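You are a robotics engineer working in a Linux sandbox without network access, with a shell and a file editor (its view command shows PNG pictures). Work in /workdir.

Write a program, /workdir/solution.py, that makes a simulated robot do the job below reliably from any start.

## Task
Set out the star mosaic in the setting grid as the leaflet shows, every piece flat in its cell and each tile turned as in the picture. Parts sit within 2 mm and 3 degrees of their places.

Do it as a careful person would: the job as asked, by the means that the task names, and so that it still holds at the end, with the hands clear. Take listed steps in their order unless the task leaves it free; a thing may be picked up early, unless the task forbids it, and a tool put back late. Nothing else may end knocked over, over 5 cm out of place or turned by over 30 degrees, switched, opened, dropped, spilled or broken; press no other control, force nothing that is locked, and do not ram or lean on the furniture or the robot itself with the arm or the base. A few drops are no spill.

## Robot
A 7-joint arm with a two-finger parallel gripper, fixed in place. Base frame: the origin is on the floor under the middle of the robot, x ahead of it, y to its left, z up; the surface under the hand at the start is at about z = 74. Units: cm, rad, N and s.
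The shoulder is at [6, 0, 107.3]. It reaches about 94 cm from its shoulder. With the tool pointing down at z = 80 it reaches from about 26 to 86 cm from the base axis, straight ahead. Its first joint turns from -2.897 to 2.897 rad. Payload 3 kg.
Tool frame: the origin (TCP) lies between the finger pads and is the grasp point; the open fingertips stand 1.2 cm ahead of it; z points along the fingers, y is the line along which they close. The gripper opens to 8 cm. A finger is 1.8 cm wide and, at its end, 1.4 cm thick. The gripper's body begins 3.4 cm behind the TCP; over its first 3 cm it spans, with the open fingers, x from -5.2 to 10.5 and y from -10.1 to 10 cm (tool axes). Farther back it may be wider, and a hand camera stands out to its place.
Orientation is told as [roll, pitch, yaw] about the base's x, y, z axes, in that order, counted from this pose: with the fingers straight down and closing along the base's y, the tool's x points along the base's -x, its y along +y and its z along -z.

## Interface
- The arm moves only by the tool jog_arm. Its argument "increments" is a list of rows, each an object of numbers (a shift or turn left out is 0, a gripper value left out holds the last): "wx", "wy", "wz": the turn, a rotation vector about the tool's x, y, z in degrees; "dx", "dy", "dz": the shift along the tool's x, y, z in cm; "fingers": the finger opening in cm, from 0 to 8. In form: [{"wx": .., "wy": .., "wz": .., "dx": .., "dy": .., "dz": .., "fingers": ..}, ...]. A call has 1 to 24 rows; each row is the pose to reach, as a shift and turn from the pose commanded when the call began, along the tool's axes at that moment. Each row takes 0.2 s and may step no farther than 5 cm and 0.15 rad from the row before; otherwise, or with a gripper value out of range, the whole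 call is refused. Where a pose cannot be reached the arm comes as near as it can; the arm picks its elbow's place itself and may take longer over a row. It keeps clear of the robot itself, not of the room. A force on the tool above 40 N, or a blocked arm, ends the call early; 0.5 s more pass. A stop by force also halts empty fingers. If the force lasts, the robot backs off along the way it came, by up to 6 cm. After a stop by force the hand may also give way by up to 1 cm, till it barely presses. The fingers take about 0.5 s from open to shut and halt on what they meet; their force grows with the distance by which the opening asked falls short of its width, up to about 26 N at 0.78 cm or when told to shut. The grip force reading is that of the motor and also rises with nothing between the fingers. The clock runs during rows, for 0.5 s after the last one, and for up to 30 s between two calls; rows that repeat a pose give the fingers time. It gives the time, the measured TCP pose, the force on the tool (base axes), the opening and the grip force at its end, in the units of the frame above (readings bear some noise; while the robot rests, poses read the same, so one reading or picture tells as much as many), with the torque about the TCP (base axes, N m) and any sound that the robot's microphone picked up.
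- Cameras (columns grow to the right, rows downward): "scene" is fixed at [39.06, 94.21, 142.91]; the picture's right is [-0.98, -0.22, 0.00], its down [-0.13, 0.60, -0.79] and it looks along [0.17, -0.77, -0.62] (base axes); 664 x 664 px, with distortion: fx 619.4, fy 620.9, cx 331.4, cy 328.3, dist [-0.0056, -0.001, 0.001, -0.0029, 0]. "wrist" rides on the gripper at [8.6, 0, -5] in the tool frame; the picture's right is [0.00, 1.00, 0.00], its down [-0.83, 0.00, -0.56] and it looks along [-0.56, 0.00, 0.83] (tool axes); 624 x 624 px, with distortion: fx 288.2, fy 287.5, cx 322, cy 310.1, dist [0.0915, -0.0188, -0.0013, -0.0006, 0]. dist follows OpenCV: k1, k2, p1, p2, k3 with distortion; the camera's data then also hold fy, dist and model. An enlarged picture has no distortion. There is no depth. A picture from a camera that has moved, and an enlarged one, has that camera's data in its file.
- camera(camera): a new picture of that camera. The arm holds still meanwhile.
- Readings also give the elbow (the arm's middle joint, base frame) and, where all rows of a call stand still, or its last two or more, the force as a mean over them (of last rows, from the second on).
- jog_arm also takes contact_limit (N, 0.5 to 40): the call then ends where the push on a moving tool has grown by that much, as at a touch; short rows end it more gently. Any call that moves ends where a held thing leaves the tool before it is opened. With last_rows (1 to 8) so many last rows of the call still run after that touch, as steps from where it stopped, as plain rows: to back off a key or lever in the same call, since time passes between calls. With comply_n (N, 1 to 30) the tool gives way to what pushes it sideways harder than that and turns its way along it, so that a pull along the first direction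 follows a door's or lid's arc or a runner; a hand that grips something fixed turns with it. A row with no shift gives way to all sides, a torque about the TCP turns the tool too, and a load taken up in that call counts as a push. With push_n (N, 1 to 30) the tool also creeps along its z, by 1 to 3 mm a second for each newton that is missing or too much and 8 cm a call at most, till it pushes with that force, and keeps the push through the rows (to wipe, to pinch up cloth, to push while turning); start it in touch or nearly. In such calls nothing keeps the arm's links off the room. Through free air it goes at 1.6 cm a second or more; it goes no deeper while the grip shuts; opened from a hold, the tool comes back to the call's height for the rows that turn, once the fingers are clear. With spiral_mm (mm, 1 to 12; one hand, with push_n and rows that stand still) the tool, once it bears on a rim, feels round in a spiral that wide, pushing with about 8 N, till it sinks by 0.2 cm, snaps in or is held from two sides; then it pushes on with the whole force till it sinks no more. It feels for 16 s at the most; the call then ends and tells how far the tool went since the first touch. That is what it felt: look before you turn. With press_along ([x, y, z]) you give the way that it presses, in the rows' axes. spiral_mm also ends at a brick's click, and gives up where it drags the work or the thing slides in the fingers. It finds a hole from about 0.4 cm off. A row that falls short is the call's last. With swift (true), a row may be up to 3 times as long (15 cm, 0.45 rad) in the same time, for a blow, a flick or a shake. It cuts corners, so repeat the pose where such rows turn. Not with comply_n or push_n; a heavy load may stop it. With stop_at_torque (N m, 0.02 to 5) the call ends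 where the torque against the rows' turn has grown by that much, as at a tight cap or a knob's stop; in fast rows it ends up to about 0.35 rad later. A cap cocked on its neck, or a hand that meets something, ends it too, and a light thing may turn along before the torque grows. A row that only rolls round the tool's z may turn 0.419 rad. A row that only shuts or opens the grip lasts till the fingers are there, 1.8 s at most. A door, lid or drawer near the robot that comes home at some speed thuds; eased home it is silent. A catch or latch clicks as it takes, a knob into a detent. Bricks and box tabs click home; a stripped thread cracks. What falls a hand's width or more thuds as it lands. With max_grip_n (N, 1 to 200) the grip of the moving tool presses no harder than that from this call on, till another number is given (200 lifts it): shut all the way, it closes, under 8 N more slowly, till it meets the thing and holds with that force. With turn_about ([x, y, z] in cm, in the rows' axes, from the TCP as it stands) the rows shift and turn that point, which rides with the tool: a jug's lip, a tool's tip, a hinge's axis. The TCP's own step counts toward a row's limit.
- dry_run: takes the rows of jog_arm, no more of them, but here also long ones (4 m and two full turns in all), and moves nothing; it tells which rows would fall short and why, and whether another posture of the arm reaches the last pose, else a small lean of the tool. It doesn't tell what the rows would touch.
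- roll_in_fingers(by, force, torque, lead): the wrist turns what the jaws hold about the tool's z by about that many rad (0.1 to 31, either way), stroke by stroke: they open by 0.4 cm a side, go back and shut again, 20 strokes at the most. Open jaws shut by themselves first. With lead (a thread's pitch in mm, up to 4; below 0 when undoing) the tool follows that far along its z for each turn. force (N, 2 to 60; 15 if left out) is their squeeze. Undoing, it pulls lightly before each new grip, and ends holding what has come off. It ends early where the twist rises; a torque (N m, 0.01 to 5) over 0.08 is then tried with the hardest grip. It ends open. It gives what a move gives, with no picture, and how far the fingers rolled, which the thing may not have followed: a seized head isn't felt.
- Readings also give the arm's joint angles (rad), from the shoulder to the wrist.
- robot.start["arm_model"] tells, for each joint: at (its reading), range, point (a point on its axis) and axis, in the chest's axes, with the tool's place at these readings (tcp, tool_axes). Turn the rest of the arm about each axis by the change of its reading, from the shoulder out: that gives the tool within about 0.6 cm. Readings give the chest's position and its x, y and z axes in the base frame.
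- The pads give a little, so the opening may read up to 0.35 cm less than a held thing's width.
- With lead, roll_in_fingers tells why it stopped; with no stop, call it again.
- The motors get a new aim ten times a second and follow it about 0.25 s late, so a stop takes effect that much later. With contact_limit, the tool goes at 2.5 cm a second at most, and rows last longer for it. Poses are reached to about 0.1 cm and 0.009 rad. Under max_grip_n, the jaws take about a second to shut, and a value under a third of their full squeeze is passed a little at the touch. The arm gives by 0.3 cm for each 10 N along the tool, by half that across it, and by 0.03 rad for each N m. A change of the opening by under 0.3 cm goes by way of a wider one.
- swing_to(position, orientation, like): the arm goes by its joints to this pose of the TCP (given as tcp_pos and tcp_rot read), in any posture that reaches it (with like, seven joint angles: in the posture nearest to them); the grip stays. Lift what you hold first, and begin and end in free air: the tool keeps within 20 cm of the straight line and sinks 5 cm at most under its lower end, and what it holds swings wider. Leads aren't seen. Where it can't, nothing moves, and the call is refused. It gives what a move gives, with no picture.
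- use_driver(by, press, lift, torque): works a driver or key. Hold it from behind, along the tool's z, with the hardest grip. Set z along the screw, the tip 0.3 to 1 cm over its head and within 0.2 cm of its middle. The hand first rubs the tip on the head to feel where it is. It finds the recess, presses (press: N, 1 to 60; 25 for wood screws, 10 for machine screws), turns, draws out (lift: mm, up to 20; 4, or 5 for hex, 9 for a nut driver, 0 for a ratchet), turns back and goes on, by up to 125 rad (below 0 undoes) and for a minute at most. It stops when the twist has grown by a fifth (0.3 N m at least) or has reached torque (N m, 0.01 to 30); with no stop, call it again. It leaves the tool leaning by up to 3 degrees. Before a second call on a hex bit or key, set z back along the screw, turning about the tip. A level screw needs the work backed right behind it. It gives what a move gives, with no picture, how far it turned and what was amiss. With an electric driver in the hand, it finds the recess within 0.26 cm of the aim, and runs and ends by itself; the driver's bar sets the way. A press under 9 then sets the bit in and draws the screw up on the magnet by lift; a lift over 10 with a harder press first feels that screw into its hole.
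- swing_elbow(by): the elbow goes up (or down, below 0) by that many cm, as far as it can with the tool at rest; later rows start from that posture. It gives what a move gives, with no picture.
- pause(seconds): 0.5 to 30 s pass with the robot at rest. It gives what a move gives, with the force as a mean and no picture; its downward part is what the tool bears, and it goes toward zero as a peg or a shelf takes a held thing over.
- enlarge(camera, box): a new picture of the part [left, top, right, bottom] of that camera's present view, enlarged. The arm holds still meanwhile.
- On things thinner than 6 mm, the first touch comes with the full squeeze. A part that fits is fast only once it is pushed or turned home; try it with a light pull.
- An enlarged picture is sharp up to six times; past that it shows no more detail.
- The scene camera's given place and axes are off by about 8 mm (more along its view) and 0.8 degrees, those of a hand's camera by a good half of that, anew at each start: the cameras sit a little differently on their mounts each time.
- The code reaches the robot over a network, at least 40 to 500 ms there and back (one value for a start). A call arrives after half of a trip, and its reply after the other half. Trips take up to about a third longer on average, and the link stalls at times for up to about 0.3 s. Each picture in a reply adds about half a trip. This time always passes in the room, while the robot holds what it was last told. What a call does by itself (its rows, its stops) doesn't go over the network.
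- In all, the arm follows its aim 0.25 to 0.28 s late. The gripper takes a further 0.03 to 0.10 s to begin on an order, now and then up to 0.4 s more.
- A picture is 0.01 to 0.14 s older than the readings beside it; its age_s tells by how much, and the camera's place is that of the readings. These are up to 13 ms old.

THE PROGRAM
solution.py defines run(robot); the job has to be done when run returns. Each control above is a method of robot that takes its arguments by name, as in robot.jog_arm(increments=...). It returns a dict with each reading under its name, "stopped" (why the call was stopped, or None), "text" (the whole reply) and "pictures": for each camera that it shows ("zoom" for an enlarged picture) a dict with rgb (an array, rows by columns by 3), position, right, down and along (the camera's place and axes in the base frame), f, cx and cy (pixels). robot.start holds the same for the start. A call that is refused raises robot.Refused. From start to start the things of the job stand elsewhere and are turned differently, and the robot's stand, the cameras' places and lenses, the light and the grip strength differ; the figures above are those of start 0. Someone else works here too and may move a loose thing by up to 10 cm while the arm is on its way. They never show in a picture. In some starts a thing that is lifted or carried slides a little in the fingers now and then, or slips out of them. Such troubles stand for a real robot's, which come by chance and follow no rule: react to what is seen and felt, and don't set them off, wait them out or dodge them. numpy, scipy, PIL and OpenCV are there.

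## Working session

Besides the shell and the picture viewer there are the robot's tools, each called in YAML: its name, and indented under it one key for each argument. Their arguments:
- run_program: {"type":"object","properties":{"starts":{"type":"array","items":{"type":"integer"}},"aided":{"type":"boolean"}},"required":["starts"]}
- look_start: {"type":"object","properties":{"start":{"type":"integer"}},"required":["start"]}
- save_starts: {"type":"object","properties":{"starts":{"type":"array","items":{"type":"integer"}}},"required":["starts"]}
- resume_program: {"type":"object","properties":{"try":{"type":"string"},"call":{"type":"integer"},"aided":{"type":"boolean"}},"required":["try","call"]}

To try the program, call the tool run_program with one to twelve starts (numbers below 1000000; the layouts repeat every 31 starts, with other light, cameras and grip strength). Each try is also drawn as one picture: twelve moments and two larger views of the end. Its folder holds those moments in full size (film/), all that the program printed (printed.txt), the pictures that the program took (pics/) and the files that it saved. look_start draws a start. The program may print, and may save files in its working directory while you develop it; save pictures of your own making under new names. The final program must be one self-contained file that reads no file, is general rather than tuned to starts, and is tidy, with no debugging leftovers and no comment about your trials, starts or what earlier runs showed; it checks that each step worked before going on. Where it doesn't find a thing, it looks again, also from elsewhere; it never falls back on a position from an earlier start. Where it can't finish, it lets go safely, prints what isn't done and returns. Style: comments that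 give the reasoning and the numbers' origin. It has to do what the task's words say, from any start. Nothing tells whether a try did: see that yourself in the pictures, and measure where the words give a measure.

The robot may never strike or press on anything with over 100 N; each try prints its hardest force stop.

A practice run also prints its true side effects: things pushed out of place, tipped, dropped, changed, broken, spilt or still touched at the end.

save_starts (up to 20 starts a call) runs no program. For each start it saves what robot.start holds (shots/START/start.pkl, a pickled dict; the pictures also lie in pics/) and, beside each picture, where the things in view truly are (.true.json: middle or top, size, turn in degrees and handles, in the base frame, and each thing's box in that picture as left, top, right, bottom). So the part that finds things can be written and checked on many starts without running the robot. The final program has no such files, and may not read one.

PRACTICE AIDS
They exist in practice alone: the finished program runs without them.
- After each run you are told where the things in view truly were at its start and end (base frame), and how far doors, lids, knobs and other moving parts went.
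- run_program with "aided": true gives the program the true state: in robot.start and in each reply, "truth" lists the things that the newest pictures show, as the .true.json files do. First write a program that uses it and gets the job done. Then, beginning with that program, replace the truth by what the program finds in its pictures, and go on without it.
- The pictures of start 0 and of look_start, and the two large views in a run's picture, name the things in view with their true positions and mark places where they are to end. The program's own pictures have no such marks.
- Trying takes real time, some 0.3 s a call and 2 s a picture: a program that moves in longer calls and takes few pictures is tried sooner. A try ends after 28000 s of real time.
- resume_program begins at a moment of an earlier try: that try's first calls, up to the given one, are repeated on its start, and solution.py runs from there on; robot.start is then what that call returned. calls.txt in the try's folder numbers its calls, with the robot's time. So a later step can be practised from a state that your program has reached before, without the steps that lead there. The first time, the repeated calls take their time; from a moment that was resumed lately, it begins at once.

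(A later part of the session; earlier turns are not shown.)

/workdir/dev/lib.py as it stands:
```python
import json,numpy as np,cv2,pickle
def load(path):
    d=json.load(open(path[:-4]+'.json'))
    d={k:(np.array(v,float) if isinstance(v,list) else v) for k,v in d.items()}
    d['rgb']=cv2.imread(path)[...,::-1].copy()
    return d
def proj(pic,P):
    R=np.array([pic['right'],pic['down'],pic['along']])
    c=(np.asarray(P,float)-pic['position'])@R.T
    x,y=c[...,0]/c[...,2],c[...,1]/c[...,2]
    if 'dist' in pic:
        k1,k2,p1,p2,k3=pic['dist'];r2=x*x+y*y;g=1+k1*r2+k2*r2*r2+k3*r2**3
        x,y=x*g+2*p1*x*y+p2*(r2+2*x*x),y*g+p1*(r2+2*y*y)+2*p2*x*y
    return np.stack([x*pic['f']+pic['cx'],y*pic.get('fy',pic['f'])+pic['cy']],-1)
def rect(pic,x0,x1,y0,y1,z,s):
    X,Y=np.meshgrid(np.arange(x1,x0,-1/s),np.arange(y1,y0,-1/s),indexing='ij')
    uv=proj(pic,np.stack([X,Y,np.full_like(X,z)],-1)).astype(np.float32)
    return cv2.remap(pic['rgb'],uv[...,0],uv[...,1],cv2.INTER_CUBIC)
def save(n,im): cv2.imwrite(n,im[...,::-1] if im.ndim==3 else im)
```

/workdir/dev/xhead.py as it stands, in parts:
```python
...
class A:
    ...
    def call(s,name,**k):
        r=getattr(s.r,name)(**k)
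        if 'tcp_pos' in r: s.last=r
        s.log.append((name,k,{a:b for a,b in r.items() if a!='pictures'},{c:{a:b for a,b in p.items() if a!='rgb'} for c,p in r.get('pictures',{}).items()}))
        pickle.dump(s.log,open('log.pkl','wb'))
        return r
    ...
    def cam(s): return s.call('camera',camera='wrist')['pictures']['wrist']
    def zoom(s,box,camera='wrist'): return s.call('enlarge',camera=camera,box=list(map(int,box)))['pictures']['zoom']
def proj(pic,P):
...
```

```bash
cd /workdir; cat > tmp/c2.py <<'E'
import pickle,numpy as np
from scipy.spatial.transform import Rotation as Rot
np.set_printoptions(precision=3,suppress=True,linewidth=200)
R0=np.diag([-1.,1,-1])
def rmat(rpy): return Rot.from_euler('xyz',rpy).as_matrix()@R0
for s in range(8):
    r=pickle.load(open(f'shots/{s}/start.pkl','rb'))
    p=r['pictures']['wrist'];R=rmat(r['tcp_rot']);C=np.array([p['right'],p['down'],p['along']]).T
    print(r['tcp_rot'],R.T@(p['position']-r['tcp_pos']),np.degrees(Rot.from_matrix(R.T@C).as_euler('xyz')), np.array(r['arm_model']['tcp'])+r['chest position']-r['tcp_pos'],np.array(r['arm_model']['at'])-r['joint angles'])
E
python3 tmp/c2.py
cat >> dev/xhead.py <<'E'
class B(A):
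    def __init__(s,robot):
        A.__init__(s,robot); s.cp=s.p; s.cR=s.R
    def swing(s,p,rpy):
        A.swing(s,p,rpy); s.cp=np.array(p,float); s.cR=rmat(rpy)
    def go(s,p,rpy=None,fingers=None,step=4.,hold=0,ease=False,**k):
        R=s.cR if rpy is None else rmat(rpy)
        d=s.cR.T@(np.array(p)-s.cp); w=Rot.from_matrix(s.cR.T@R).as_rotvec()
        n=max(1,int(np.ceil(max(np.linalg.norm(d)/step,np.linalg.norm(w)/0.14)*(1.6 if ease else 1))))
        rows=[]
        for i in list(range(1,n+1))+[n]*hold:
            t=i/n
            if ease: t=.5-.5*np.cos(np.pi*t)
            r=dict(zip(('dx','dy','dz','wx','wy','wz'),map(float,np.r_[d*t,np.degrees(w)*t])))
            if fingers is not None: r['fingers']=fingers
            rows.append(r)
        r=s.call('jog_arm',increments=rows,**k)
        t=1
        if r['stopped'] and d@d>1e-6: t=(s.p-s.cp)@(s.cR@d)/(d@d)
        s.cp=s.cp+s.cR@d*t; s.cR=s.cR@Rot.from_rotvec(w*t).as_matrix()
        s.rep('go %s n%d'%(np.round(p,2),len(rows)),r)
        return r
    def rep(s,t,r):
        print(t,'z',r['tcp_pos'][2],'err',np.round(s.p-s.cp,2),np.round(Rot.from_matrix(s.R@s.cR.T).as_rotvec(),3),'F',r['wrist_force'],'gap',r['finger_gap'],r['grip_force'],(r['stopped'] or '')[:60],'t',r['time'])
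    def pause(s,t=.5):
        r=s.call('pause',seconds=t); s.rep('  pause',r)
E
cat dev/xhead.py - > solution.py <<'E'
def run(robot):
    a=B(robot)
    a.swing([62,10,90],[0,0,0])
    a.pause();a.pause();a.pause(2)
    a.go([70,5,80],[0,0,0]); a.pause();a.pause();a.pause(1);a.pause(3)
    for i in range(3):
        e=a.p-[70,5,80]; a.go(a.cp-e); a.pause()
    a.go([62,15,80],[0,0,1],ease=True,hold=3); a.pause();a.pause(2)
    for i in range(3):
        e=a.p-[62,15,80]; a.go(a.cp-e); a.pause()
    a.go([62,15,78],step=.3); a.pause()
    a.go([75,15,80],[0,0,-1],ease=True); a.pause()
    a.go([75,15,78],step=.3); a.pause()
    G=np.array([68.23,10.02,75.3])
    for yaw,h,back in ((0,90,7),(1.57,97,3),(3.1,92,3),(-1.57,90,7)):
        a.swing([G[0]-back*np.cos(yaw),G[1]-back*np.sin(yaw),h],[0,0,yaw]); a.pause(); pic=a.cam()
        for sx in(-1,1):
            for sy in (-1,1):
                u=proj(pic,G+[11.5*sx,11.5*sy,0]); u=np.clip(u,55,569)
                a.zoom([u[0]-52,u[1]-52,u[0]+52,u[1]+52])
    a.swing([72,10,82],[0,0,0]); a.pause(); a.cam()
    a.zoom([180,20,460,300]);a.zoom([270,60,374,164]);a.zoom([480,40,620,180])
    a.swing([68,18,82],[0,0,1.57]); a.pause(); a.cam()
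    a.zoom([180,20,460,300]);a.zoom([180,280,460,560])
E
```

```text
[0.0, 0.0, 0.0] [ 8.65 -0.01 -5.14] [-34.084   0.093  90.028] [0.02 0.01 0.01] [-0.001 -0.    -0.001  0.     0.     0.001 -0.001]
[0.0, 0.0, 0.0] [ 8.66  0.03 -5.11] [-34.192   0.074  89.955] [ 0.01 -0.02 -0.02] [ 0.001  0.001  0.    -0.001  0.001 -0.    -0.001]
[0.0, 0.0, 0.0] [ 8.67  0.01 -5.1 ] [-34.191  -0.062  90.015] [ 0.01  0.   -0.01] [ 0.001 -0.001  0.    -0.001  0.001 -0.    -0.001]
[0.0, 0.0, 0.0] [ 8.56 -0.05 -5.13] [-34.143   0.027  90.013] [-0.01  0.01  0.  ] [ 0.    -0.     0.    -0.     0.001 -0.    -0.   ]
[0.0, 0.0, 0.0] [ 8.54  0.02 -5.11] [-34.183   0.002  90.027] [0.01 0.02 0.  ] [-0.    -0.001 -0.001  0.    -0.     0.     0.001]
[0.0, 0.0, 0.0] [ 8.65  0.06 -5.15] [-34.211   0.008  89.903] [-0.04 -0.01  0.04] [-0.    -0.001  0.001  0.001  0.001  0.    -0.001]
[0.0, 0.0, 0.0] [ 8.65  0.   -5.1 ] [-34.208   0.026  89.982] [ 0.    0.   -0.02] [ 0.     0.     0.001  0.     0.001  0.    -0.   ]
[0.0, 0.0, 0.002] [ 8.6    0.037 -5.14 ] [-34.295  -0.027  90.095] [-0.02 -0.03  0.  ] [-0.     0.     0.001 -0.001  0.001 -0.001  0.   ]
```

run_program:
  starts: [4]
  aided: true

```text
start 4: the program ran to its end; ended at 96 s after 69 calls; force stops 0; side effects: none; picture: runs/005_start4/film.png
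truly, at the start (base frame, cm): sun mosaic tile middle [46.1, 36.3, 74.5], turned 28.0 degrees; point mosaic tile middle [51.7, -20.6, 74.5], turned 95.0 degrees; point mosaic tile middle [64.3, 31.2, 74.5], turned 112.0 degrees; diamond mosaic tile middle [84.8, 37.6, 74.5], turned -82.0 degrees; border strip middle [74.4, 51.1, 74.5], turned -3.0 degrees; sun mosaic tile middle [63.9, -11.0, 74.5], turned -13.0 degrees; point mosaic tile middle [62.1, 39.3, 74.5], turned 85.0 degrees; point mosaic tile middle [46.8, 1.5, 74.5], turned 164.0 degrees; diamond mosaic tile middle [48.7, 20.8, 74.5], turned 0.0 degrees; border strip middle [66.8, 45.6, 74.5], turned -7.0 degrees; sun mosaic tile middle [81.5, 28.1, 74.5], turned 86.0 degrees; point mosaic tile middle [80.1, -11.6, 74.5], turned 171.0 degrees; point mosaic tile middle [63.7, -18.7, 74.5], turned 90.0 degrees; diamond mosaic tile middle [72.6, -8.7, 74.5], turned -100.0 degrees; border strip middle [61.0, -27.5, 74.5], turned -3.0 degrees; sun mosaic tile middle [87.5, -15.8, 74.5], turned 98.0 degrees
truly, at the end (base frame, cm): sun mosaic tile middle [46.1, 36.3, 74.5], turned 28.0 degrees; point mosaic tile middle [51.7, -20.6, 74.5], turned 95.0 degrees; point mosaic tile middle [64.3, 31.2, 74.5], turned 112.0 degrees; diamond mosaic tile middle [84.8, 37.6, 74.5], turned -82.0 degrees; border strip middle [74.4, 51.1, 74.5], turned -3.0 degrees; sun mosaic tile middle [63.9, -11.0, 74.5], turned -13.0 degrees; point mosaic tile middle [62.1, 39.3, 74.5], turned 85.0 degrees; point mosaic tile middle [46.8, 1.5, 74.5], turned 164.0 degrees; diamond mosaic tile middle [48.7, 20.8, 74.5], turned 0.0 degrees; border strip middle [66.8, 45.6, 74.5], turned -7.0 degrees; sun mosaic tile middle [81.5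, 28.1, 74.5], turned 86.0 degrees; point mosaic tile middle [63.7, -18.7, 74.5], turned 90.0 degrees; diamond mosaic tile middle [72.6, -8.7, 74.5], turned -100.0 degrees; border strip middle [61.0, -27.5, 74.5], turned -3.0 degrees; point mosaic tile middle [72.6, 38.5, 74.5], turned -98.0 degrees; point mosaic tile middle [77.3, -22.1, 74.5], turned -100.0 degrees
9.9 ] n1 z 79.92 err [ 0.06 -0.01  0.02] [-0.002  0.001 -0.004] F [0.0, 0.6, 0.3] gap 8.01 0.1  t 38.4
  pause z 79.93 err [ 0.06 -0.    0.03] [ 0.     0.    -0.004] F [0.0, 0.1, -0.3] gap 8.01 0.0  t 39.7
go [62 15 78] n7 z 77.99 err [-0.06  0.   -0.01] [-0.002  0.001 -0.004] F [-0.6, -0.2, -0.3] gap 8.01 0.0  t 42.0
  pause z 78.02 err [-0.05  0.    0.02] [ 0.     0.    -0.004] F [-0.1, 0.0, -0.3] gap 8.01 0.1  t 43.3
go [75 15 80] n23 z 80.05 err [-0.04 -0.02  0.05] [ 0.001  0.003 -0.002] F [0.4, 0.2, 0.8] gap 8.01 0.1  t 48.8
  pause z 80.03 err [-0.05 -0.01  0.03] [ 0.001  0.003 -0.002] F [0.0, -0.2, 0.9] gap 8.01 0.0  t 50.1
go [75 15 78] n7 z 78.05 err [0.14 0.04 0.05] [ 0.001  0.003 -0.002] F [0.8, 0.4, 0.0] gap 8.01 0.0  t 52.4
  pause z 78.04 err [0.13 0.06 0.04] [ 0.001  0.003 -0.002] F [0.8, -0.1, -0.7] gap 8.01 0.0  t 53.7
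swing [np.float64(61.230000000000004), np.float64(10.02), 90] [0, 0, 0] -> [61.25, 9.97, 90.0] [0.0, -0.003, 0.002] [-0.147, 0.298, 0.326, 2.176, -0.15, 0.684, 0.283] None t 55.8
  pause z 90.01 err [ 0.01 -0.05  0.01] [ 0.     0.    -0.002] F [-0.7, -0.3, 0.1] gap 8.01 0.0  t 57.1
swing [np.float64(68.22761101986781), np.float64(7.020000951204496), 97] [0, 0, 1.57] -> [68.25, 6.98, 97.0] [0.004, 0.0, 1.569] [-0.534, 0.436, 0.714, 1.869, -0.344, 0.965, -1.236] None t 62.8
  pause z 96.99 err [ 0.01 -0.04 -0.01] [-0.002  0.004 -0.003] F [0.5, 0.6, 0.2] gap 8.01 0.0  t 64.1
swing [np.float64(71.22740545081984), np.float64(9.895258012700127), 92] [0, 0, 3.1] -> [71.25, 9.93, 92.02] [0.002, -0.002, 3.1] [-0.592, 0.721, 0.885, 1.73, -0.649, 1.012, -2.566] None t 69.5
  pause z 92.04 err [0.03 0.03 0.04] [-0.002  0.    -0.002] F [0.0, -0.5, -0.4] gap 8.01 0.0  t 70.8
swing [np.float64(68.22442571302487), np.float64(17.019997780522843), 90] [0, 0, -1.57] -> [68.25, 16.97, 90.02] [0.0, 0.005, -1.569] [0.281, 0.492, -0.017, 1.84, 0.019, 0.808, 1.822] None t 80.4
  pause z 90.01 err [ 0.04 -0.05  0.01] [0.005 0.    0.003] F [-0.4, 0.1, 0.3] gap 8.01 0.0  t 81.7
swing [72, 10, 82] [0, 0, 0] -> [72.05, 9.99, 82.03] [0.002, 0.002, 0.002] [-0.415, 0.838, 0.649, 1.696, -0.648, 0.836, 0.522] None t 87.0
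  pause z 82.03 err [0.04 0.03 0.03] [ 0.002  0.002 -0.   ] F [0.7, -0.2, 0.3] gap 8.01 0.0  t 88.4
swing [68, 18, 82] [0, 0, 1.57] -> [68.04, 18.03, 82.05] [0.0, 0.004, 1.569] [-0.367, 0.817, 0.723, 1.789, -0.724, 0.822, -0.852] None t 93.3
  pause z 82.04 err [0.05 0.02 0.04] [-0.003  0.    -0.004] F [-0.1, -0.3, 0.0] gap 8.01 0.1  t 94.6
```

```bash
cd /workdir; head -28 runs/005_start4/printed.txt | cut -c1-170; python3 - <<'E'
import cv2,numpy as np,glob
f=sorted(glob.glob('runs/005_start4/pics/*zoom.png'))
print(f[16:])
a=[cv2.resize(cv2.imread(x),(200,200),interpolation=cv2.INTER_AREA) for x in f[:16]]
b=[cv2.imread(x) for x in f[16:]]
cv2.imwrite('tmp/a.png',np.vstack([np.hstack(a[:8]),np.hstack(a[8:])]))
cv2.imwrite('tmp/b.png',np.vstack([np.hstack(b[1:3]),np.hstack(b[3:5])]))
E
```

```text
swing [62, 10, 90] [0, 0, 0] -> [62.0, 9.94, 89.95] [-0.002, 0.004, -0.005] [0.23, 0.304, -0.054, 2.147, 0.024, 0.696, 0.164] None t 2.0
  pause z 89.99 err [-0.01 -0.04 -0.01] [-0.002  0.002 -0.005] F [0.2, -0.4, -0.4] gap 8.01 0.1  t 3.3
  pause z 89.99 err [-0.01 -0.04 -0.01] [-0.002  0.002 -0.005] F [-0.4, 0.0, -0.7] gap 8.01 0.0  t 4.6
  pause z 89.99 err [-0.01 -0.04 -0.01] [-0.002  0.002 -0.005] F [0.2, 1.0, 0.1] gap 8.01 0.1  t 7.5
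go [70  5 80] n4 z 80.0 err [-0.01  0.03  0.  ] [-0.002  0.004 -0.004] F [-0.1, -0.2, 0.7] gap 8.01 0.1  t 9.1
  pause z 79.98 err [-0.1   0.02 -0.02] [-0.002  0.002 -0.005] F [-0.7, -0.2, 0.0] gap 8.01 0.0  t 10.4
  pause z 79.97 err [-0.1   0.02 -0.03] [-0.002  0.002 -0.005] F [-0.8, 0.5, -0.1] gap 8.01 0.1  t 11.8
  pause z 79.97 err [-0.1   0.02 -0.03] [-0.002  0.002 -0.005] F [-1.0, 0.6, 0.8] gap 8.01 0.1  t 13.6
  pause z 79.97 err [-0.1   0.02 -0.03] [-0.002  0.002 -0.005] F [0.0, -0.5, 0.3] gap 8.01 0.1  t 17.4
go [70.1   4.98 80.03] n1 z 79.94 err [-0.08  0.03 -0.09] [-0.002  0.002 -0.004] F [-0.7, 0.5, 0.5] gap 8.01 0.1  t 18.5
  pause z 79.96 err [-0.08  0.01 -0.07] [-0.002  0.002 -0.005] F [0.4, 0.0, 0.6] gap 8.01 0.0  t 19.8
go [70.08  4.99 80.07] n1 z 80.09 err [-0.05 -0.03  0.02] [-0.002  0.002 -0.005] F [0.6, -0.3, -0.6] gap 8.01 0.1  t 20.8
  pause z 80.08 err [-0.05 -0.03  0.01] [-0.002  0.002 -0.005] F [0.7, 0.2, -0.1] gap 8.01 0.0  t 22.2
go [70.05  5.03 79.99] n1 z 79.96 err [-0.08  0.02 -0.03] [-0.002  0.002 -0.004] F [0.0, 0.2, 0.2] gap 8.01 0.1  t 23.2
  pause z 79.97 err [-0.08  0.01 -0.02] [-0.002  0.002 -0.005] F [0.7, 0.0, -0.6] gap 8.01 0.0  t 24.6
go [62 15 80] n15 z 80.04 err [0.03 0.02 0.04] [ 0.     0.    -0.004] F [0.0, 0.1, -0.5] gap 8.01 0.0  t 28.4
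  pause z 80.04 err [0.03 0.02 0.04] [ 0.     0.    -0.004] F [-0.2, -0.6, -0.3] gap 8.01 0.0  t 29.8
  pause z 80.03 err [0.03 0.02 0.03] [ 0.     0.    -0.004] F [0.8, 0.6, 0.7] gap 8.01 0.1  t 32.6
go [61.97 14.98 79.97] n1 z 80.04 err [0.06 0.04 0.07] [ 0.     0.    -0.004] F [-0.4, 0.0, 0.1] gap 8.01 0.1  t 33.6
  pause z 80.04 err [0.06 0.04 0.07] [ 0.     0.    -0.004] F [-0.7, 0.1, 0.0] gap 8.01 0.1  t 35.0
go [61.94 14.96 79.93] n1 z 80.04 err [0.09 0.06 0.11] [ 0.     0.    -0.004] F [-0.3, -0.7, -1.3] gap 8.01 0.1  t 36.0
  pause z 80.03 err [0.09 0.06 0.1 ] [ 0.     0.    -0.004] F [0.2, -0.2, 0.6] gap 8.01 0.0  t 37.3
go [61.91 14.94 79.9 ] n1 z 79.92 err [ 0.06 -0.01  0.02] [-0.002  0.001 -0.004] F [0.0, 0.6, 0.3] gap 8.01 0.1  t 38.4
  pause z 79.93 err [ 0.06 -0.    0.03] [ 0.     0.    -0.004] F [0.0, 0.1, -0.3] gap 8.01 0.0  t 39.7
go [62 15 78] n7 z 77.99 err [-0.06  0.   -0.01] [-0.002  0.001 -0.004] F [-0.6, -0.2, -0.3] gap 8.01 0.0  t 42.0
  pause z 78.02 err [-0.05  0.    0.02] [ 0.     0.    -0.004] F [-0.1, 0.0, -0.3] gap 8.01 0.1  t 43.3
go [75 15 80] n23 z 80.05 err [-0.04 -0.02  0.05] [ 0.001  0.003 -0.002] F [0.4, 0.2, 0.8] gap 8.01 0.1  t 48.8
  pause z 80.03 err [-0.05 -0.01  0.03] [ 0.001  0.003 -0.002] F [0.0, -0.2, 0.9] gap 8.01 0.0  t 50.1
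['runs/005_start4/pics/074_zoom.png', 'runs/005_start4/pics/075_zoom.png', 'runs/005_start4/pics/076_zoom.png', 'runs/005_start4/pics/081_zoom.png', 'runs/005_start4/pics/082_zoom.png']
```

View /workdir/tmp/a.png

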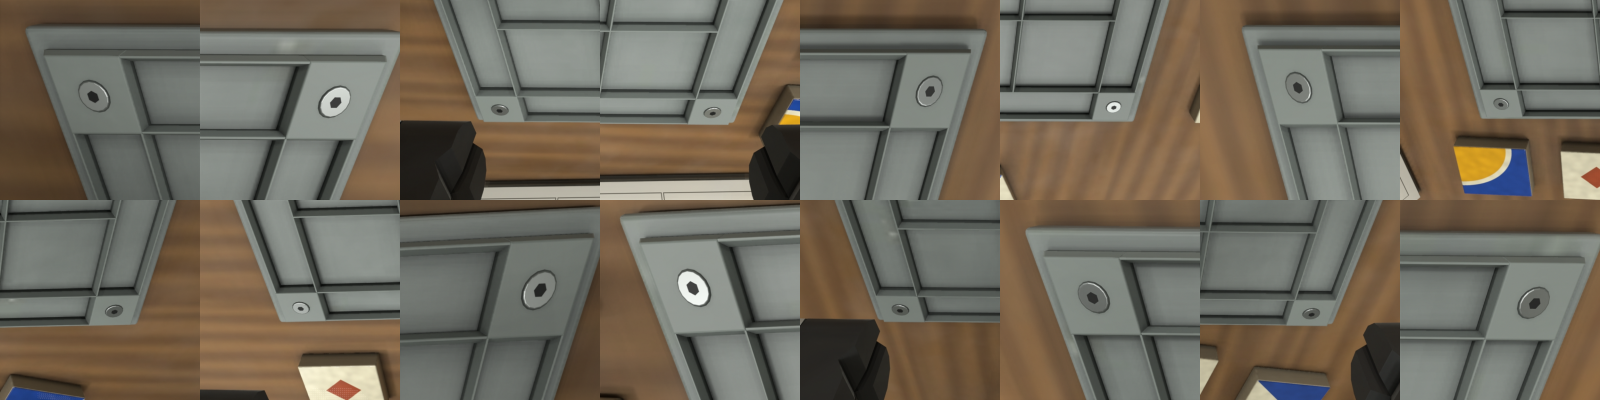

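View /workdir/tmp/b.png

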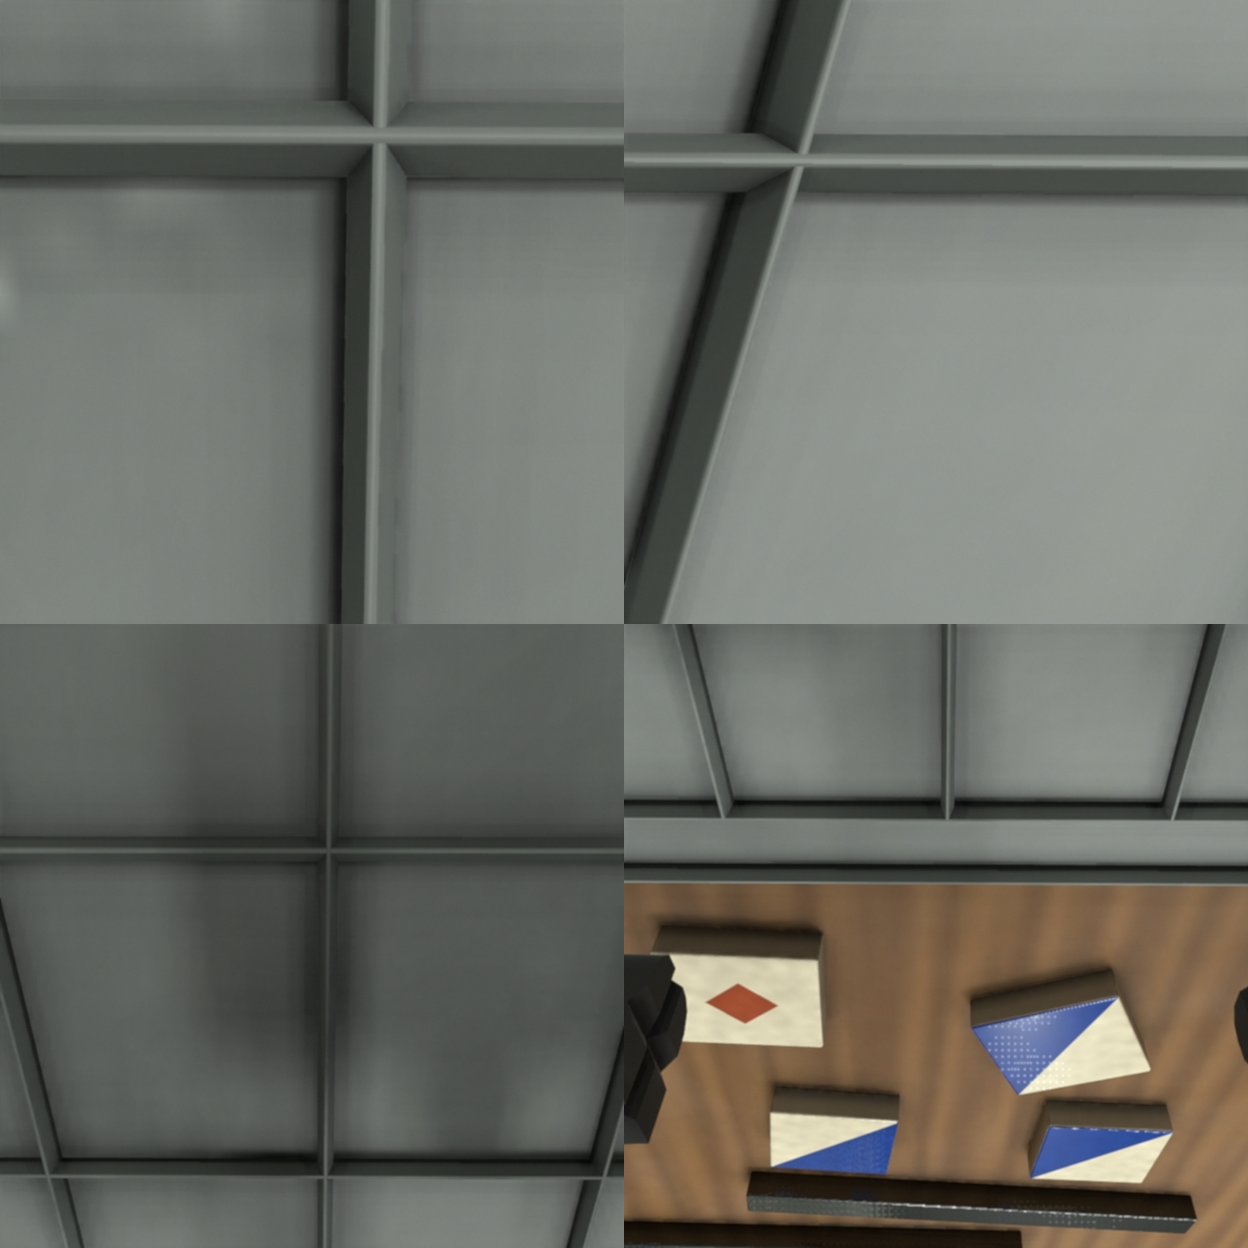

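```bash
cd /workdir; cat > tmp/c3.py <<'E'
import sys;sys.path.insert(0,'dev')
from lib import *
import glob
from scipy.spatial.transform import Rotation as Rot
from scipy.optimize import least_squares
log=pickle.load(open('runs/005_start4/log.pkl','rb'))
R0=np.diag([-1.,1,-1])
def rmat(rpy): return Rot.from_euler('xyz',rpy).as_matrix()@R0
np.set_printoptions(precision=3,suppress=True,linewidth=200)
fs=sorted(glob.glob('runs/005_start4/pics/*zoom.png'))
tc=[]
for n,k,r,p in log:
    if 'tcp_pos' in r: last=r
    r=last
    if 'zoom' in p:
        p=p['zoom'];R=rmat(r['tcp_rot']);C=np.array([p['right'],p['down'],p['along']]).T
        print(R.T@(p['position']-r['tcp_pos']),np.degrees(Rot.from_matrix(R.T@C).as_euler('xyz')))
        tc.append((R,np.array(r['tcp_pos'])))
obs=[]
for n,f in enumerate(fs[:16]):
    p=load(f)
    sx=(-1,-1,1,1)[n%4];sy=(-1,1)[n%2]
    c=np.array([68.2+11.6*sx,10.+11.6*sy]);s=80
    g=rect(p,c[0]-1.6,c[0]+1.6,c[1]-1.6,c[1]+1.6,75.3,s).astype(np.float32).mean(2)
    d=cv2.GaussianBlur(g,(0,0),.1*s)-cv2.GaussianBlur(g,(0,0),.16*s)
    d=d[20:-20,20:-20]
    # radial symmetry
    i,j=np.unravel_index(d.argmin(),d.shape)
    P=[c[0]+1.6-(i+20)/s,c[1]+1.6-(j+20)/s,75.3]
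    obs.append((p,sx,sy,proj(p,P),n))
def fix(p,x):
    C=np.array([p['right'],p['down'],p['along']]).T
    q=dict(p);q['position']=p['position']+C@x[:3];q['right'],q['down'],q['along']=(C@Rot.from_rotvec(x[3:6]).as_matrix()).T
    return q
for usetcp in (1,0):
  def res(x):
    out=[]
    for p,sx,sy,uv,n in obs:
        if usetcp:
            R,t=tc[n];p=dict(p);p['position']=t+R@[8.6,0,-5.12];p['right'],p['down'],p['along']=(R@Rot.from_euler('xyz',[-34.2,0,90],degrees=True).as_matrix()).T
        q=fix(p,x)
        c,s=np.cos(x[9]),np.sin(x[9])
        P=[x[6]+x[10]*(c*sx-s*sy),x[7]+x[10]*(s*sx+c*sy),x[8]]
        out.append((proj(q,P)-uv)/6)
    return np.ravel(out)
  r=least_squares(res,np.r_[np.zeros(6),68,10,75.3,0,11.9],loss='soft_l1',f_scale=.3)
  print(r.x,np.degrees(r.x[3:6]));print(np.sqrt(np.diag(np.linalg.inv(r.jac.T@r.jac)))*.2)
  print(r.fun.reshape(4,-1))
x=r.x
a=[rect(fix(load(f),x),*b,75.3,100) for f,b in ((fs[1],(55,61,17,23)),(fs[16],(63,69,7,13)))]
b=[rect(fix(load(f),x),*b,74.8,100) for f,b in ((fs[1],(55,61,17,23)),(fs[16],(63,69,7,13)))]
save('tmp/a.png',np.vstack([np.hstack(a),np.hstack(b)]))
E
python3 tmp/c3.py
```

```text
[ 8.58   0.003 -5.11 ] [-34.192   0.013  89.988]
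[ 8.58   0.003 -5.11 ] [-34.192   0.013  89.988]
[ 8.58   0.003 -5.11 ] [-34.192   0.013  89.988]
[ 8.58   0.003 -5.11 ] [-34.192   0.013  89.988]
[ 8.63  -0.012 -5.113] [-34.281  -0.035  89.974]
[ 8.63  -0.012 -5.113] [-34.281  -0.034  89.97 ]
[ 8.63  -0.012 -5.123] [-34.281  -0.039  89.971]
[ 8.63  -0.012 -5.113] [-34.281  -0.037  89.97 ]
[ 8.669  0.022 -5.13 ] [-34.284  -0.045  90.057]
[ 8.669  0.022 -5.13 ] [-34.282  -0.046  90.057]
[ 8.669  0.022 -5.13 ] [-34.282  -0.046  90.057]
[ 8.669  0.022 -5.13 ] [-34.284  -0.045  90.057]
[ 8.636  0.033 -5.137] [-34.181  -0.031  90.063]
[ 8.636  0.033 -5.127] [-34.181  -0.031  90.063]
[ 8.636  0.033 -5.127] [-34.177  -0.032  90.061]
[ 8.636  0.033 -5.137] [-34.177  -0.031  90.063]
[ 8.56   0.01  -5.093] [-34.232   0.012  90.045]
[ 8.56   0.01  -5.103] [-34.232   0.012  90.042]
[ 8.56   0.01  -5.103] [-34.238   0.012  90.042]
[ 8.615 -0.051 -5.104] [-34.204   0.005  89.996]
[ 8.615 -0.051 -5.104] [-34.204   0.005  89.996]
[-0.343 -0.854  1.411 -0.009 -0.    -0.01  68.207  9.995 74.772  0.003 11.469] [-0.531 -0.019 -0.572]
[0.067 1.328 1.955 0.001 0.003 0.003 0.005 0.007 2.368 0.004 0.023]
[[ 0.085  0.197 -0.026 -0.175  0.101 -0.057  0.055 -0.033]
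 [-0.195 -0.247  0.066 -0.045 -0.112  0.138  0.025  0.122]
 [-0.017  0.077  0.043  0.02  -0.005  0.112  0.194 -0.17 ]
 [-0.2   -0.099 -0.169 -0.114 -0.138  0.046  0.218  0.223]]
[-0.453 -0.591  0.998 -0.009  0.004 -0.015 68.236 10.017 75.22   0.01  11.495] [-0.528  0.246 -0.878]
[0.061 1.096 1.602 0.001 0.002 0.003 0.005 0.006 1.951 0.004 0.022]
[[-0.104  0.053  0.058 -0.113 -0.1    0.112 -0.035  0.034]
 [ 0.098  0.031 -0.052  0.021 -0.     0.038 -0.027  0.062]
 [-0.105 -0.219  0.183 -0.19  -0.194  0.018  0.114 -0.027]
 [-0.012 -0.056 -0.063  0.016  0.057  0.061  0.165  0.061]]
```

View /workdir/tmp/a.png

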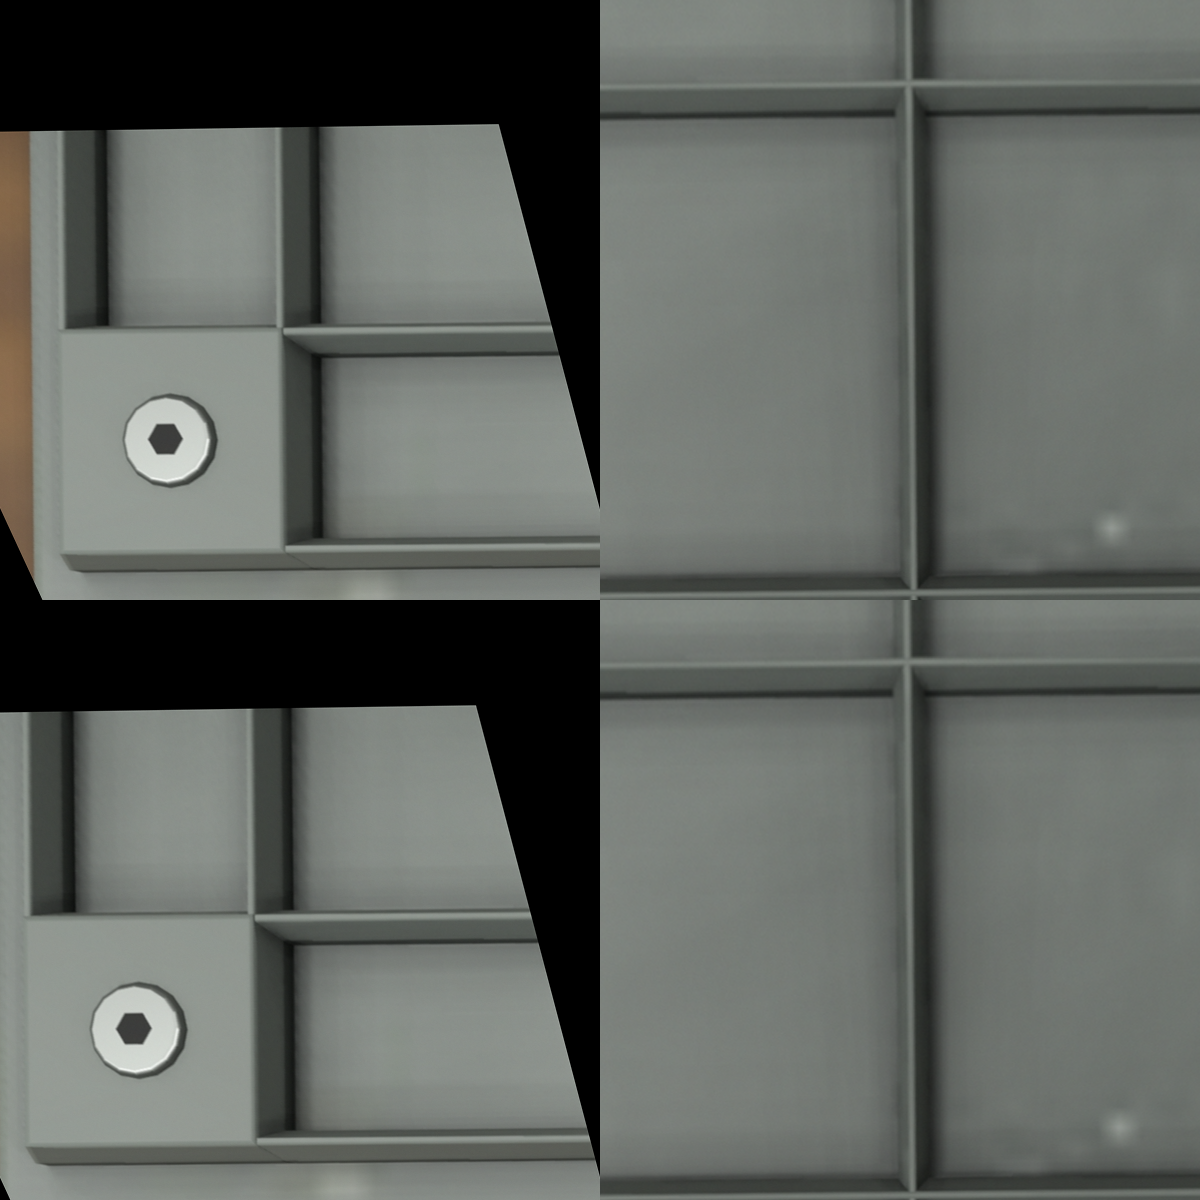

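```bash
cd /workdir; cat > tmp/c4.py <<'E'
import sys;sys.path.insert(0,'dev')
from lib import *
from scipy.spatial.transform import Rotation as Rot
a=[]
for s in (0,1,2,3,5,7,9,11,13,14,17,18):
    p=pickle.load(open(f'shots/{s}/start.pkl','rb'))['pictures']['scene']
    a.append(rect(p,20,110,-80,70,75,3.2) if s==9 else rect(p,20,110,-65,85,75,3.2))
save('tmp/a.png',np.vstack([np.hstack(a[i*3:i*3+3]) for i in range(4)]))
# leaflet corners, scene zoom of start 4 and wrist zoom
def ray(p,uv):
    d=p['along']+p['right']*(uv[0]-p['cx'])/p['f']+p['down']*(uv[1]-p['cy'])/p['f'];return p['position'],d/np.linalg.norm(d)
def tri(rs):
    A=sum(np.eye(3)-np.outer(d,d) for o,d in rs);b=sum((np.eye(3)-np.outer(d,d))@o for o,d in rs);return np.linalg.solve(A,b)
s=load('runs/003_start4/pics/001_zoom.png');w=load('runs/003_start4/pics/008_zoom.png')
C=np.array([w['right'],w['down'],w['along']]).T;w['position']=w['position']+C@[-.3,-.5,.75];w['right'],w['down'],w['along']=(C@Rot.from_rotvec([-.0095,0,-.007]).as_matrix()).T
print('bottom left',tri([ray(s,(292,570)),ray(w,(606,111))]),'top left',tri([ray(s,(108,191)),ray(w,(612,513))]),'top right',tri([ray(s,(541,44)),ray(w,(56,513))]))
E
python3 tmp/c4.py
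```

```text
bottom left [88.27223619 31.64849403 74.24048306] top left [103.25139793  32.33574066 100.58746666] top right [105.50646734 -10.39144608 100.48486249]
```

View /workdir/tmp/a.png

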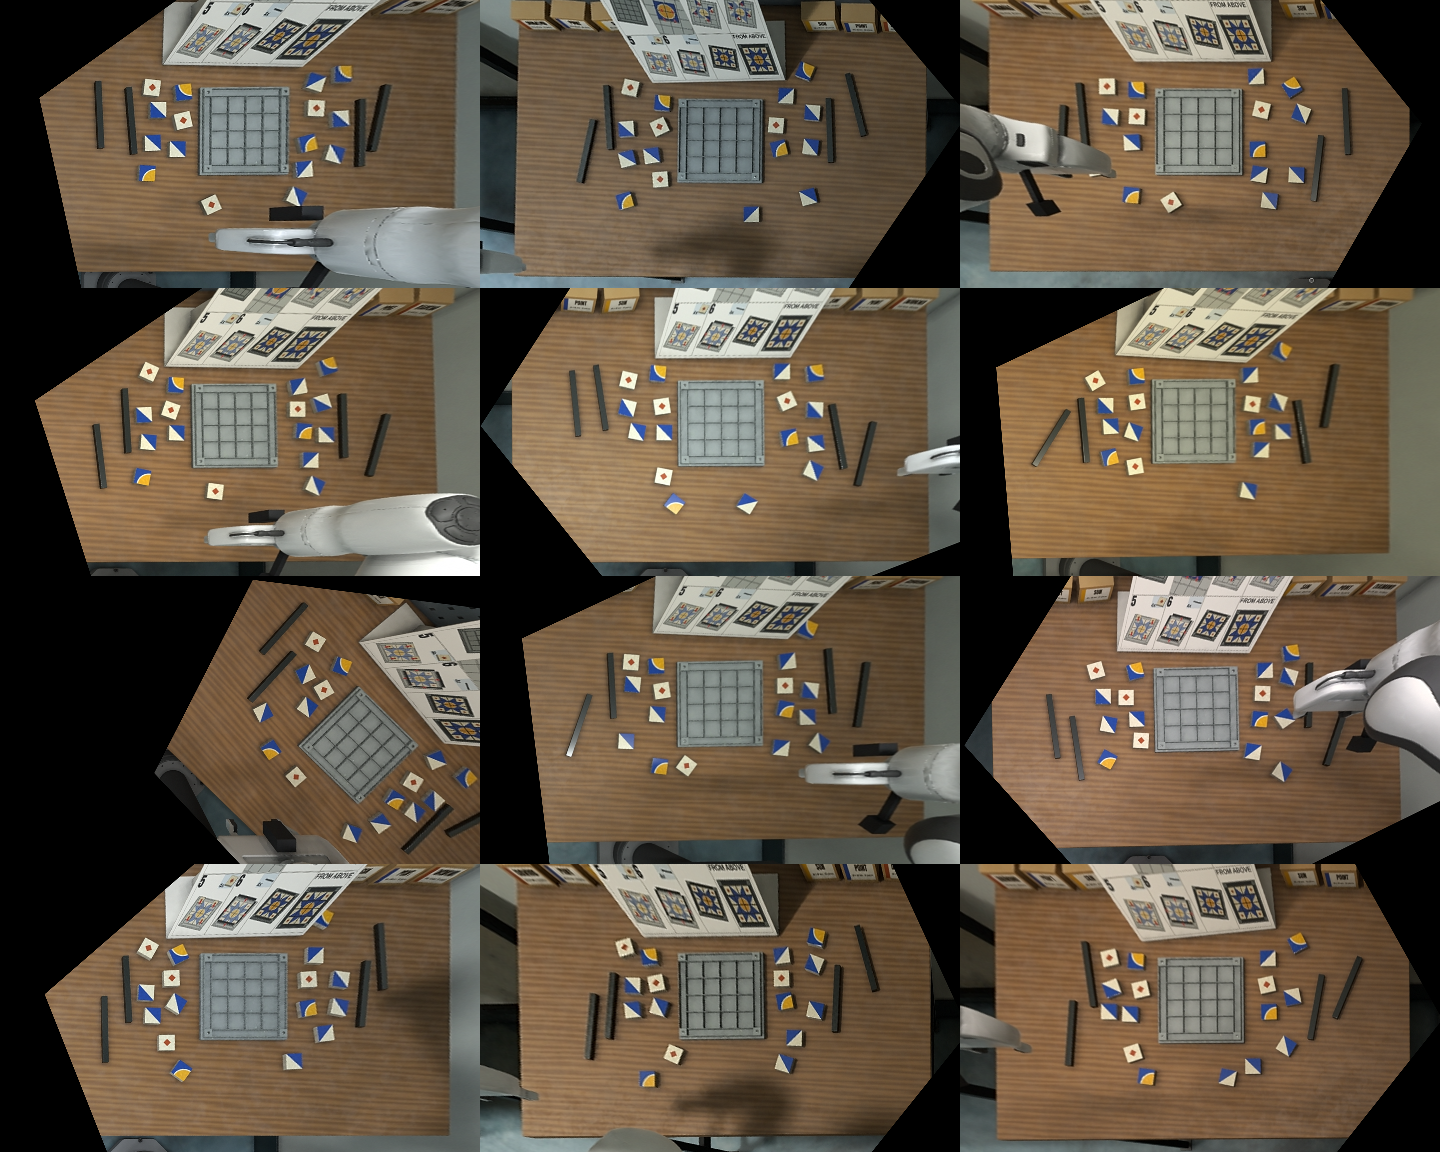

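```bash
cd /workdir; cat dev/xhead.py - > solution.py <<'E'
def run(robot):
    a=B(robot)
    G=np.array([68.23,10.02])
    def move(src,yaw,dst,dyaw,w=4.8,off=0,depth=.35):
        y=np.radians(yaw); d=np.array([np.cos(y),np.sin(y)]); src=np.array(src)-off*d
        a.go([*src,80.5],[0,0,y],fingers=w+1.0,ease=True); a.cam()
        a.go([*src,76.22-depth],step=1.,hold=1)
        a.go(a.cp,fingers=0,hold=2)
        a.go([*src,79],step=1.5)
        y=np.radians(dyaw); d=np.array([np.cos(y),np.sin(y)]); dst=G+dst-off*d
        a.go([*dst,78.2],[0,0,y],ease=True,hold=1); a.cam()
        if w>3: a.zoom([190,290,450,550])
        a.go([*dst,76.3],step=.15,contact_limit=3)
        a.cam()
        a.go(a.cp,fingers=w+.6,hold=1)
        a.go([*dst,81],step=2); a.cam()
    a.go([55,5,85],[0,0,0])
    move([63.9,-11.0],-13,[-2.6,-2.6],0)
    move([46.8,1.5],-16,[-2.6,2.6],0)
    move([48.7,20.8],0,[2.6,-2.6],90)
    move([46.1,36.3],28,[2.6,2.6],0)
    move([62.1,39.3],-5+90,[-7.8,2.7],90,depth=.25)
    move([66.8,45.6],-7,[-11.5,0],90,w=1.8,off=1)
    a.go([70,0,90],[0,0,1.57],fingers=6)
    y=np.radians(8)
    R=Rot.from_euler('z',y)*Rot.from_euler('y',-.45)*Rot.from_euler('z',np.pi)
    rpy=R.as_euler('xyz')
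    a.go([78,-16,88],rpy); a.cam()
    a.go([86.8,-15.9,79],rpy); a.cam(); print(a.last['joint angles'])
    a.go([86.8,-15.9,75.65],rpy,step=.5,contact_limit=5); print(a.last['joint angles'])
    a.go(a.cp,fingers=0,hold=2); a.cam()
    a.go([86.5,-15.9,79],step=1);a.cam(); a.call('camera',camera='scene')
    a.go([76,-15.9,79],ease=True)
    a.go([52,-8,79],ease=True);a.cam()
    a.go([52,-8,75.3],step=.3,contact_limit=3)
    a.go(a.cp,fingers=6,hold=1)
    a.go([52,-8,85]);a.cam()
    a.go([62,10,95],[0,0,0],fingers=8);a.cam();a.call('camera',camera='scene')
E
```

```text
(no output)
```

run_program:
  starts: [4]
  aided: true

```text
start 4: the program ran to its end; ended at 165 s after 99 calls; force stops 0; side effects: none; picture: runs/006_start4/film.png
truly, at the start (base frame, cm): sun mosaic tile middle [46.1, 36.3, 74.5], turned 28.0 degrees; point mosaic tile middle [51.7, -20.6, 74.5], turned 95.0 degrees; point mosaic tile middle [64.3, 31.2, 74.5], turned 112.0 degrees; diamond mosaic tile middle [84.8, 37.6, 74.5], turned -82.0 degrees; border strip middle [74.4, 51.1, 74.5], turned -3.0 degrees; sun mosaic tile middle [63.9, -11.0, 74.5], turned -13.0 degrees; point mosaic tile middle [62.1, 39.3, 74.5], turned 85.0 degrees; point mosaic tile middle [46.8, 1.5, 74.5], turned 164.0 degrees; diamond mosaic tile middle [48.7, 20.8, 74.5], turned 0.0 degrees; border strip middle [66.8, 45.6, 74.5], turned -7.0 degrees; sun mosaic tile middle [81.5, 28.1, 74.5], turned 86.0 degrees; point mosaic tile middle [80.1, -11.6, 74.5], turned 171.0 degrees; point mosaic tile middle [63.7, -18.7, 74.5], turned 90.0 degrees; diamond mosaic tile middle [72.6, -8.7, 74.5], turned -100.0 degrees; border strip middle [61.0, -27.5, 74.5], turned -3.0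 degrees; sun mosaic tile middle [87.5, -15.8, 74.5], turned 98.0 degrees
truly, at the end (base frame, cm): sun mosaic tile middle [70.8, 12.6, 75.3], turned 0.0 degrees; point mosaic tile middle [51.7, -20.6, 74.5], turned 95.0 degrees; point mosaic tile middle [64.3, 31.2, 74.5], turned 112.0 degrees; diamond mosaic tile middle [84.8, 37.6, 74.5], turned -82.0 degrees; border strip middle [74.4, 51.1, 74.5], turned -3.0 degrees; sun mosaic tile middle [65.6, 7.4, 75.3], turned 0.0 degrees; point mosaic tile middle [60.4, 12.6, 75.3], turned 90.0 degrees; point mosaic tile middle [46.8, 1.6, 74.5], turned 164.0 degrees; diamond mosaic tile middle [70.8, 7.4, 75.3], turned 90.0 degrees; border strip middle [56.7, 10.0, 75.3], turned 90.0 degrees; sun mosaic tile middle [81.5, 28.1, 74.5], turned 86.0 degrees; point mosaic tile middle [80.1, -11.6, 74.5], turned 171.0 degrees; point mosaic tile middle [63.7, -18.7, 74.5], turned 90.0 degrees; diamond mosaic tile middle [72.6, -8.7, 74.5], turned -100.0 degrees; border strip middle [61.0, -27.5, 74.5], turned -3.0 degrees; sun mosaic tile middle [52.6, -8.0, 74.5], turned 98.0 degrees
n6 z 75.81 err [-0.06 -0.1  -0.06] [-0.004  0.    -0.002] F [-0.1, 0.7, 0.5] gap 2.81 0.1  t 116.6
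go [65.81 45.72 75.87] n3 z 75.85 err [-0.07 -0.1  -0.02] [-0.004  0.    -0.002] F [0.0, -0.6, 0.1] gap 1.73 27.1  t 118.3
go [65.81 45.72 79.  ] n3 z 78.96 err [ 0.03 -0.14 -0.04] [-0.004  0.002 -0.002] F [0.3, -0.1, -1.4] gap 1.73 26.7  t 119.8
go [56.73  9.02 78.2 ] n21 z 78.2 err [ 0.03 -0.03  0.  ] [-0.004 -0.002 -0.004] F [-0.7, 0.2, -1.0] gap 1.73 27.5  t 124.8
go [56.73  9.02 76.3 ] n13 z 76.64 err [-0.   -0.05  0.  ] [-0.004 -0.002  0.003] F [-0.8, -0.8, 0.9] gap 1.73 26.9 stopped in row 13: the force on the tool changed by as much  t 128.7
go [56.73  9.02 76.64] n2 z 76.64 err [-0.   -0.05  0.  ] [-0.004 -0.002  0.003] F [0.2, 0.3, -0.1] gap 2.42 0.1  t 130.7
go [56.73  9.02 81.  ] n3 z 80.99 err [-0.07  0.02 -0.01] [-0.004 -0.002  0.003] F [0.0, 0.3, -0.4] gap 2.42 0.0  t 132.1
go [70  0 90] n5 z 89.97 err [ 0.   -0.17 -0.03] [-0.002  0.002  0.004] F [0.3, 0.2, -0.9] gap 6.03 0.1  t 134.5
go [ 78 -16  88] n13 z 88.13 err [-0.09  0.05  0.13] [0.002 0.    0.003] F [0.6, -0.4, 1.1] gap 6.03 0.0  t 138.0
go [ 86.8 -15.9  79. ] n4 z 78.89 err [-0.09  0.16 -0.11] [-0.    -0.     0.002] F [-1.2, 1.1, 0.6] gap 6.03 0.0  t 140.3
[-0.609, 1.227, 0.586, 1.176, -0.651, 0.485, -3.245]
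go [ 86.8  -15.9   75.65] n7 z 75.68 err [0.13 0.07 0.03] [-0.001 -0.004 -0.001] F [0.3, -0.7, 0.5] gap 6.03 0.1  t 143.1
[-0.583, 1.307, 0.571, 1.103, -0.653, 0.466, -3.262]
go [ 86.8  -15.9   75.65] n3 z 75.67 err [0.12 0.07 0.02] [-0.001 -0.004 -0.001] F [0.6, 0.3, 0.0] gap 4.75 26.8  t 144.8
go [ 86.5 -15.9  79. ] n4 z 78.99 err [-0.04  0.07 -0.01] [-0.002 -0.002 -0.001] F [-0.2, -0.3, -0.9] gap 4.75 26.9  t 146.9
go [ 76.  -15.9  79. ] n5 z 79.06 err [-0.03 -0.01  0.06] [-0.001 -0.004  0.001] F [-0.5, -0.7, -0.8] gap 4.75 26.9  t 149.8
go [52 -8 79] n11 z 79.04 err [ 0.04 -0.09  0.04] [-0.001 -0.004 -0.001] F [-0.4, -0.4, -0.5] gap 4.75 27.3  t 152.9
go [52.  -8.  75.3] n13 z 75.64 err [ 0.   -0.14  0.  ] [-0.001 -0.004 -0.001] F [0.3, -0.5, -1.6] gap 4.75 27.1 stopped in row 13: the force on the tool changed by as much  t 157.1
go [52.   -8.   75.64] n2 z 75.64 err [ 0.   -0.15  0.  ] [-0.001 -0.004 -0.001] F [-0.5, 0.2, 0.2] gap 6.02 0.1  t 158.7
go [52 -8 85] n3 z 84.97 err [ 0.14 -0.03 -0.03] [-0.002 -0.004 -0.001] F [0.1, 0.1, -0.2] gap 6.02 0.1  t 160.4
go [62 10 95] n22 z 89.14 err [ -5.74 -10.2   -5.86] [ 0.383  0.011 -1.666] F [0.2, -0.9, -0.3] gap 8.02 0.0  t 164.2
```

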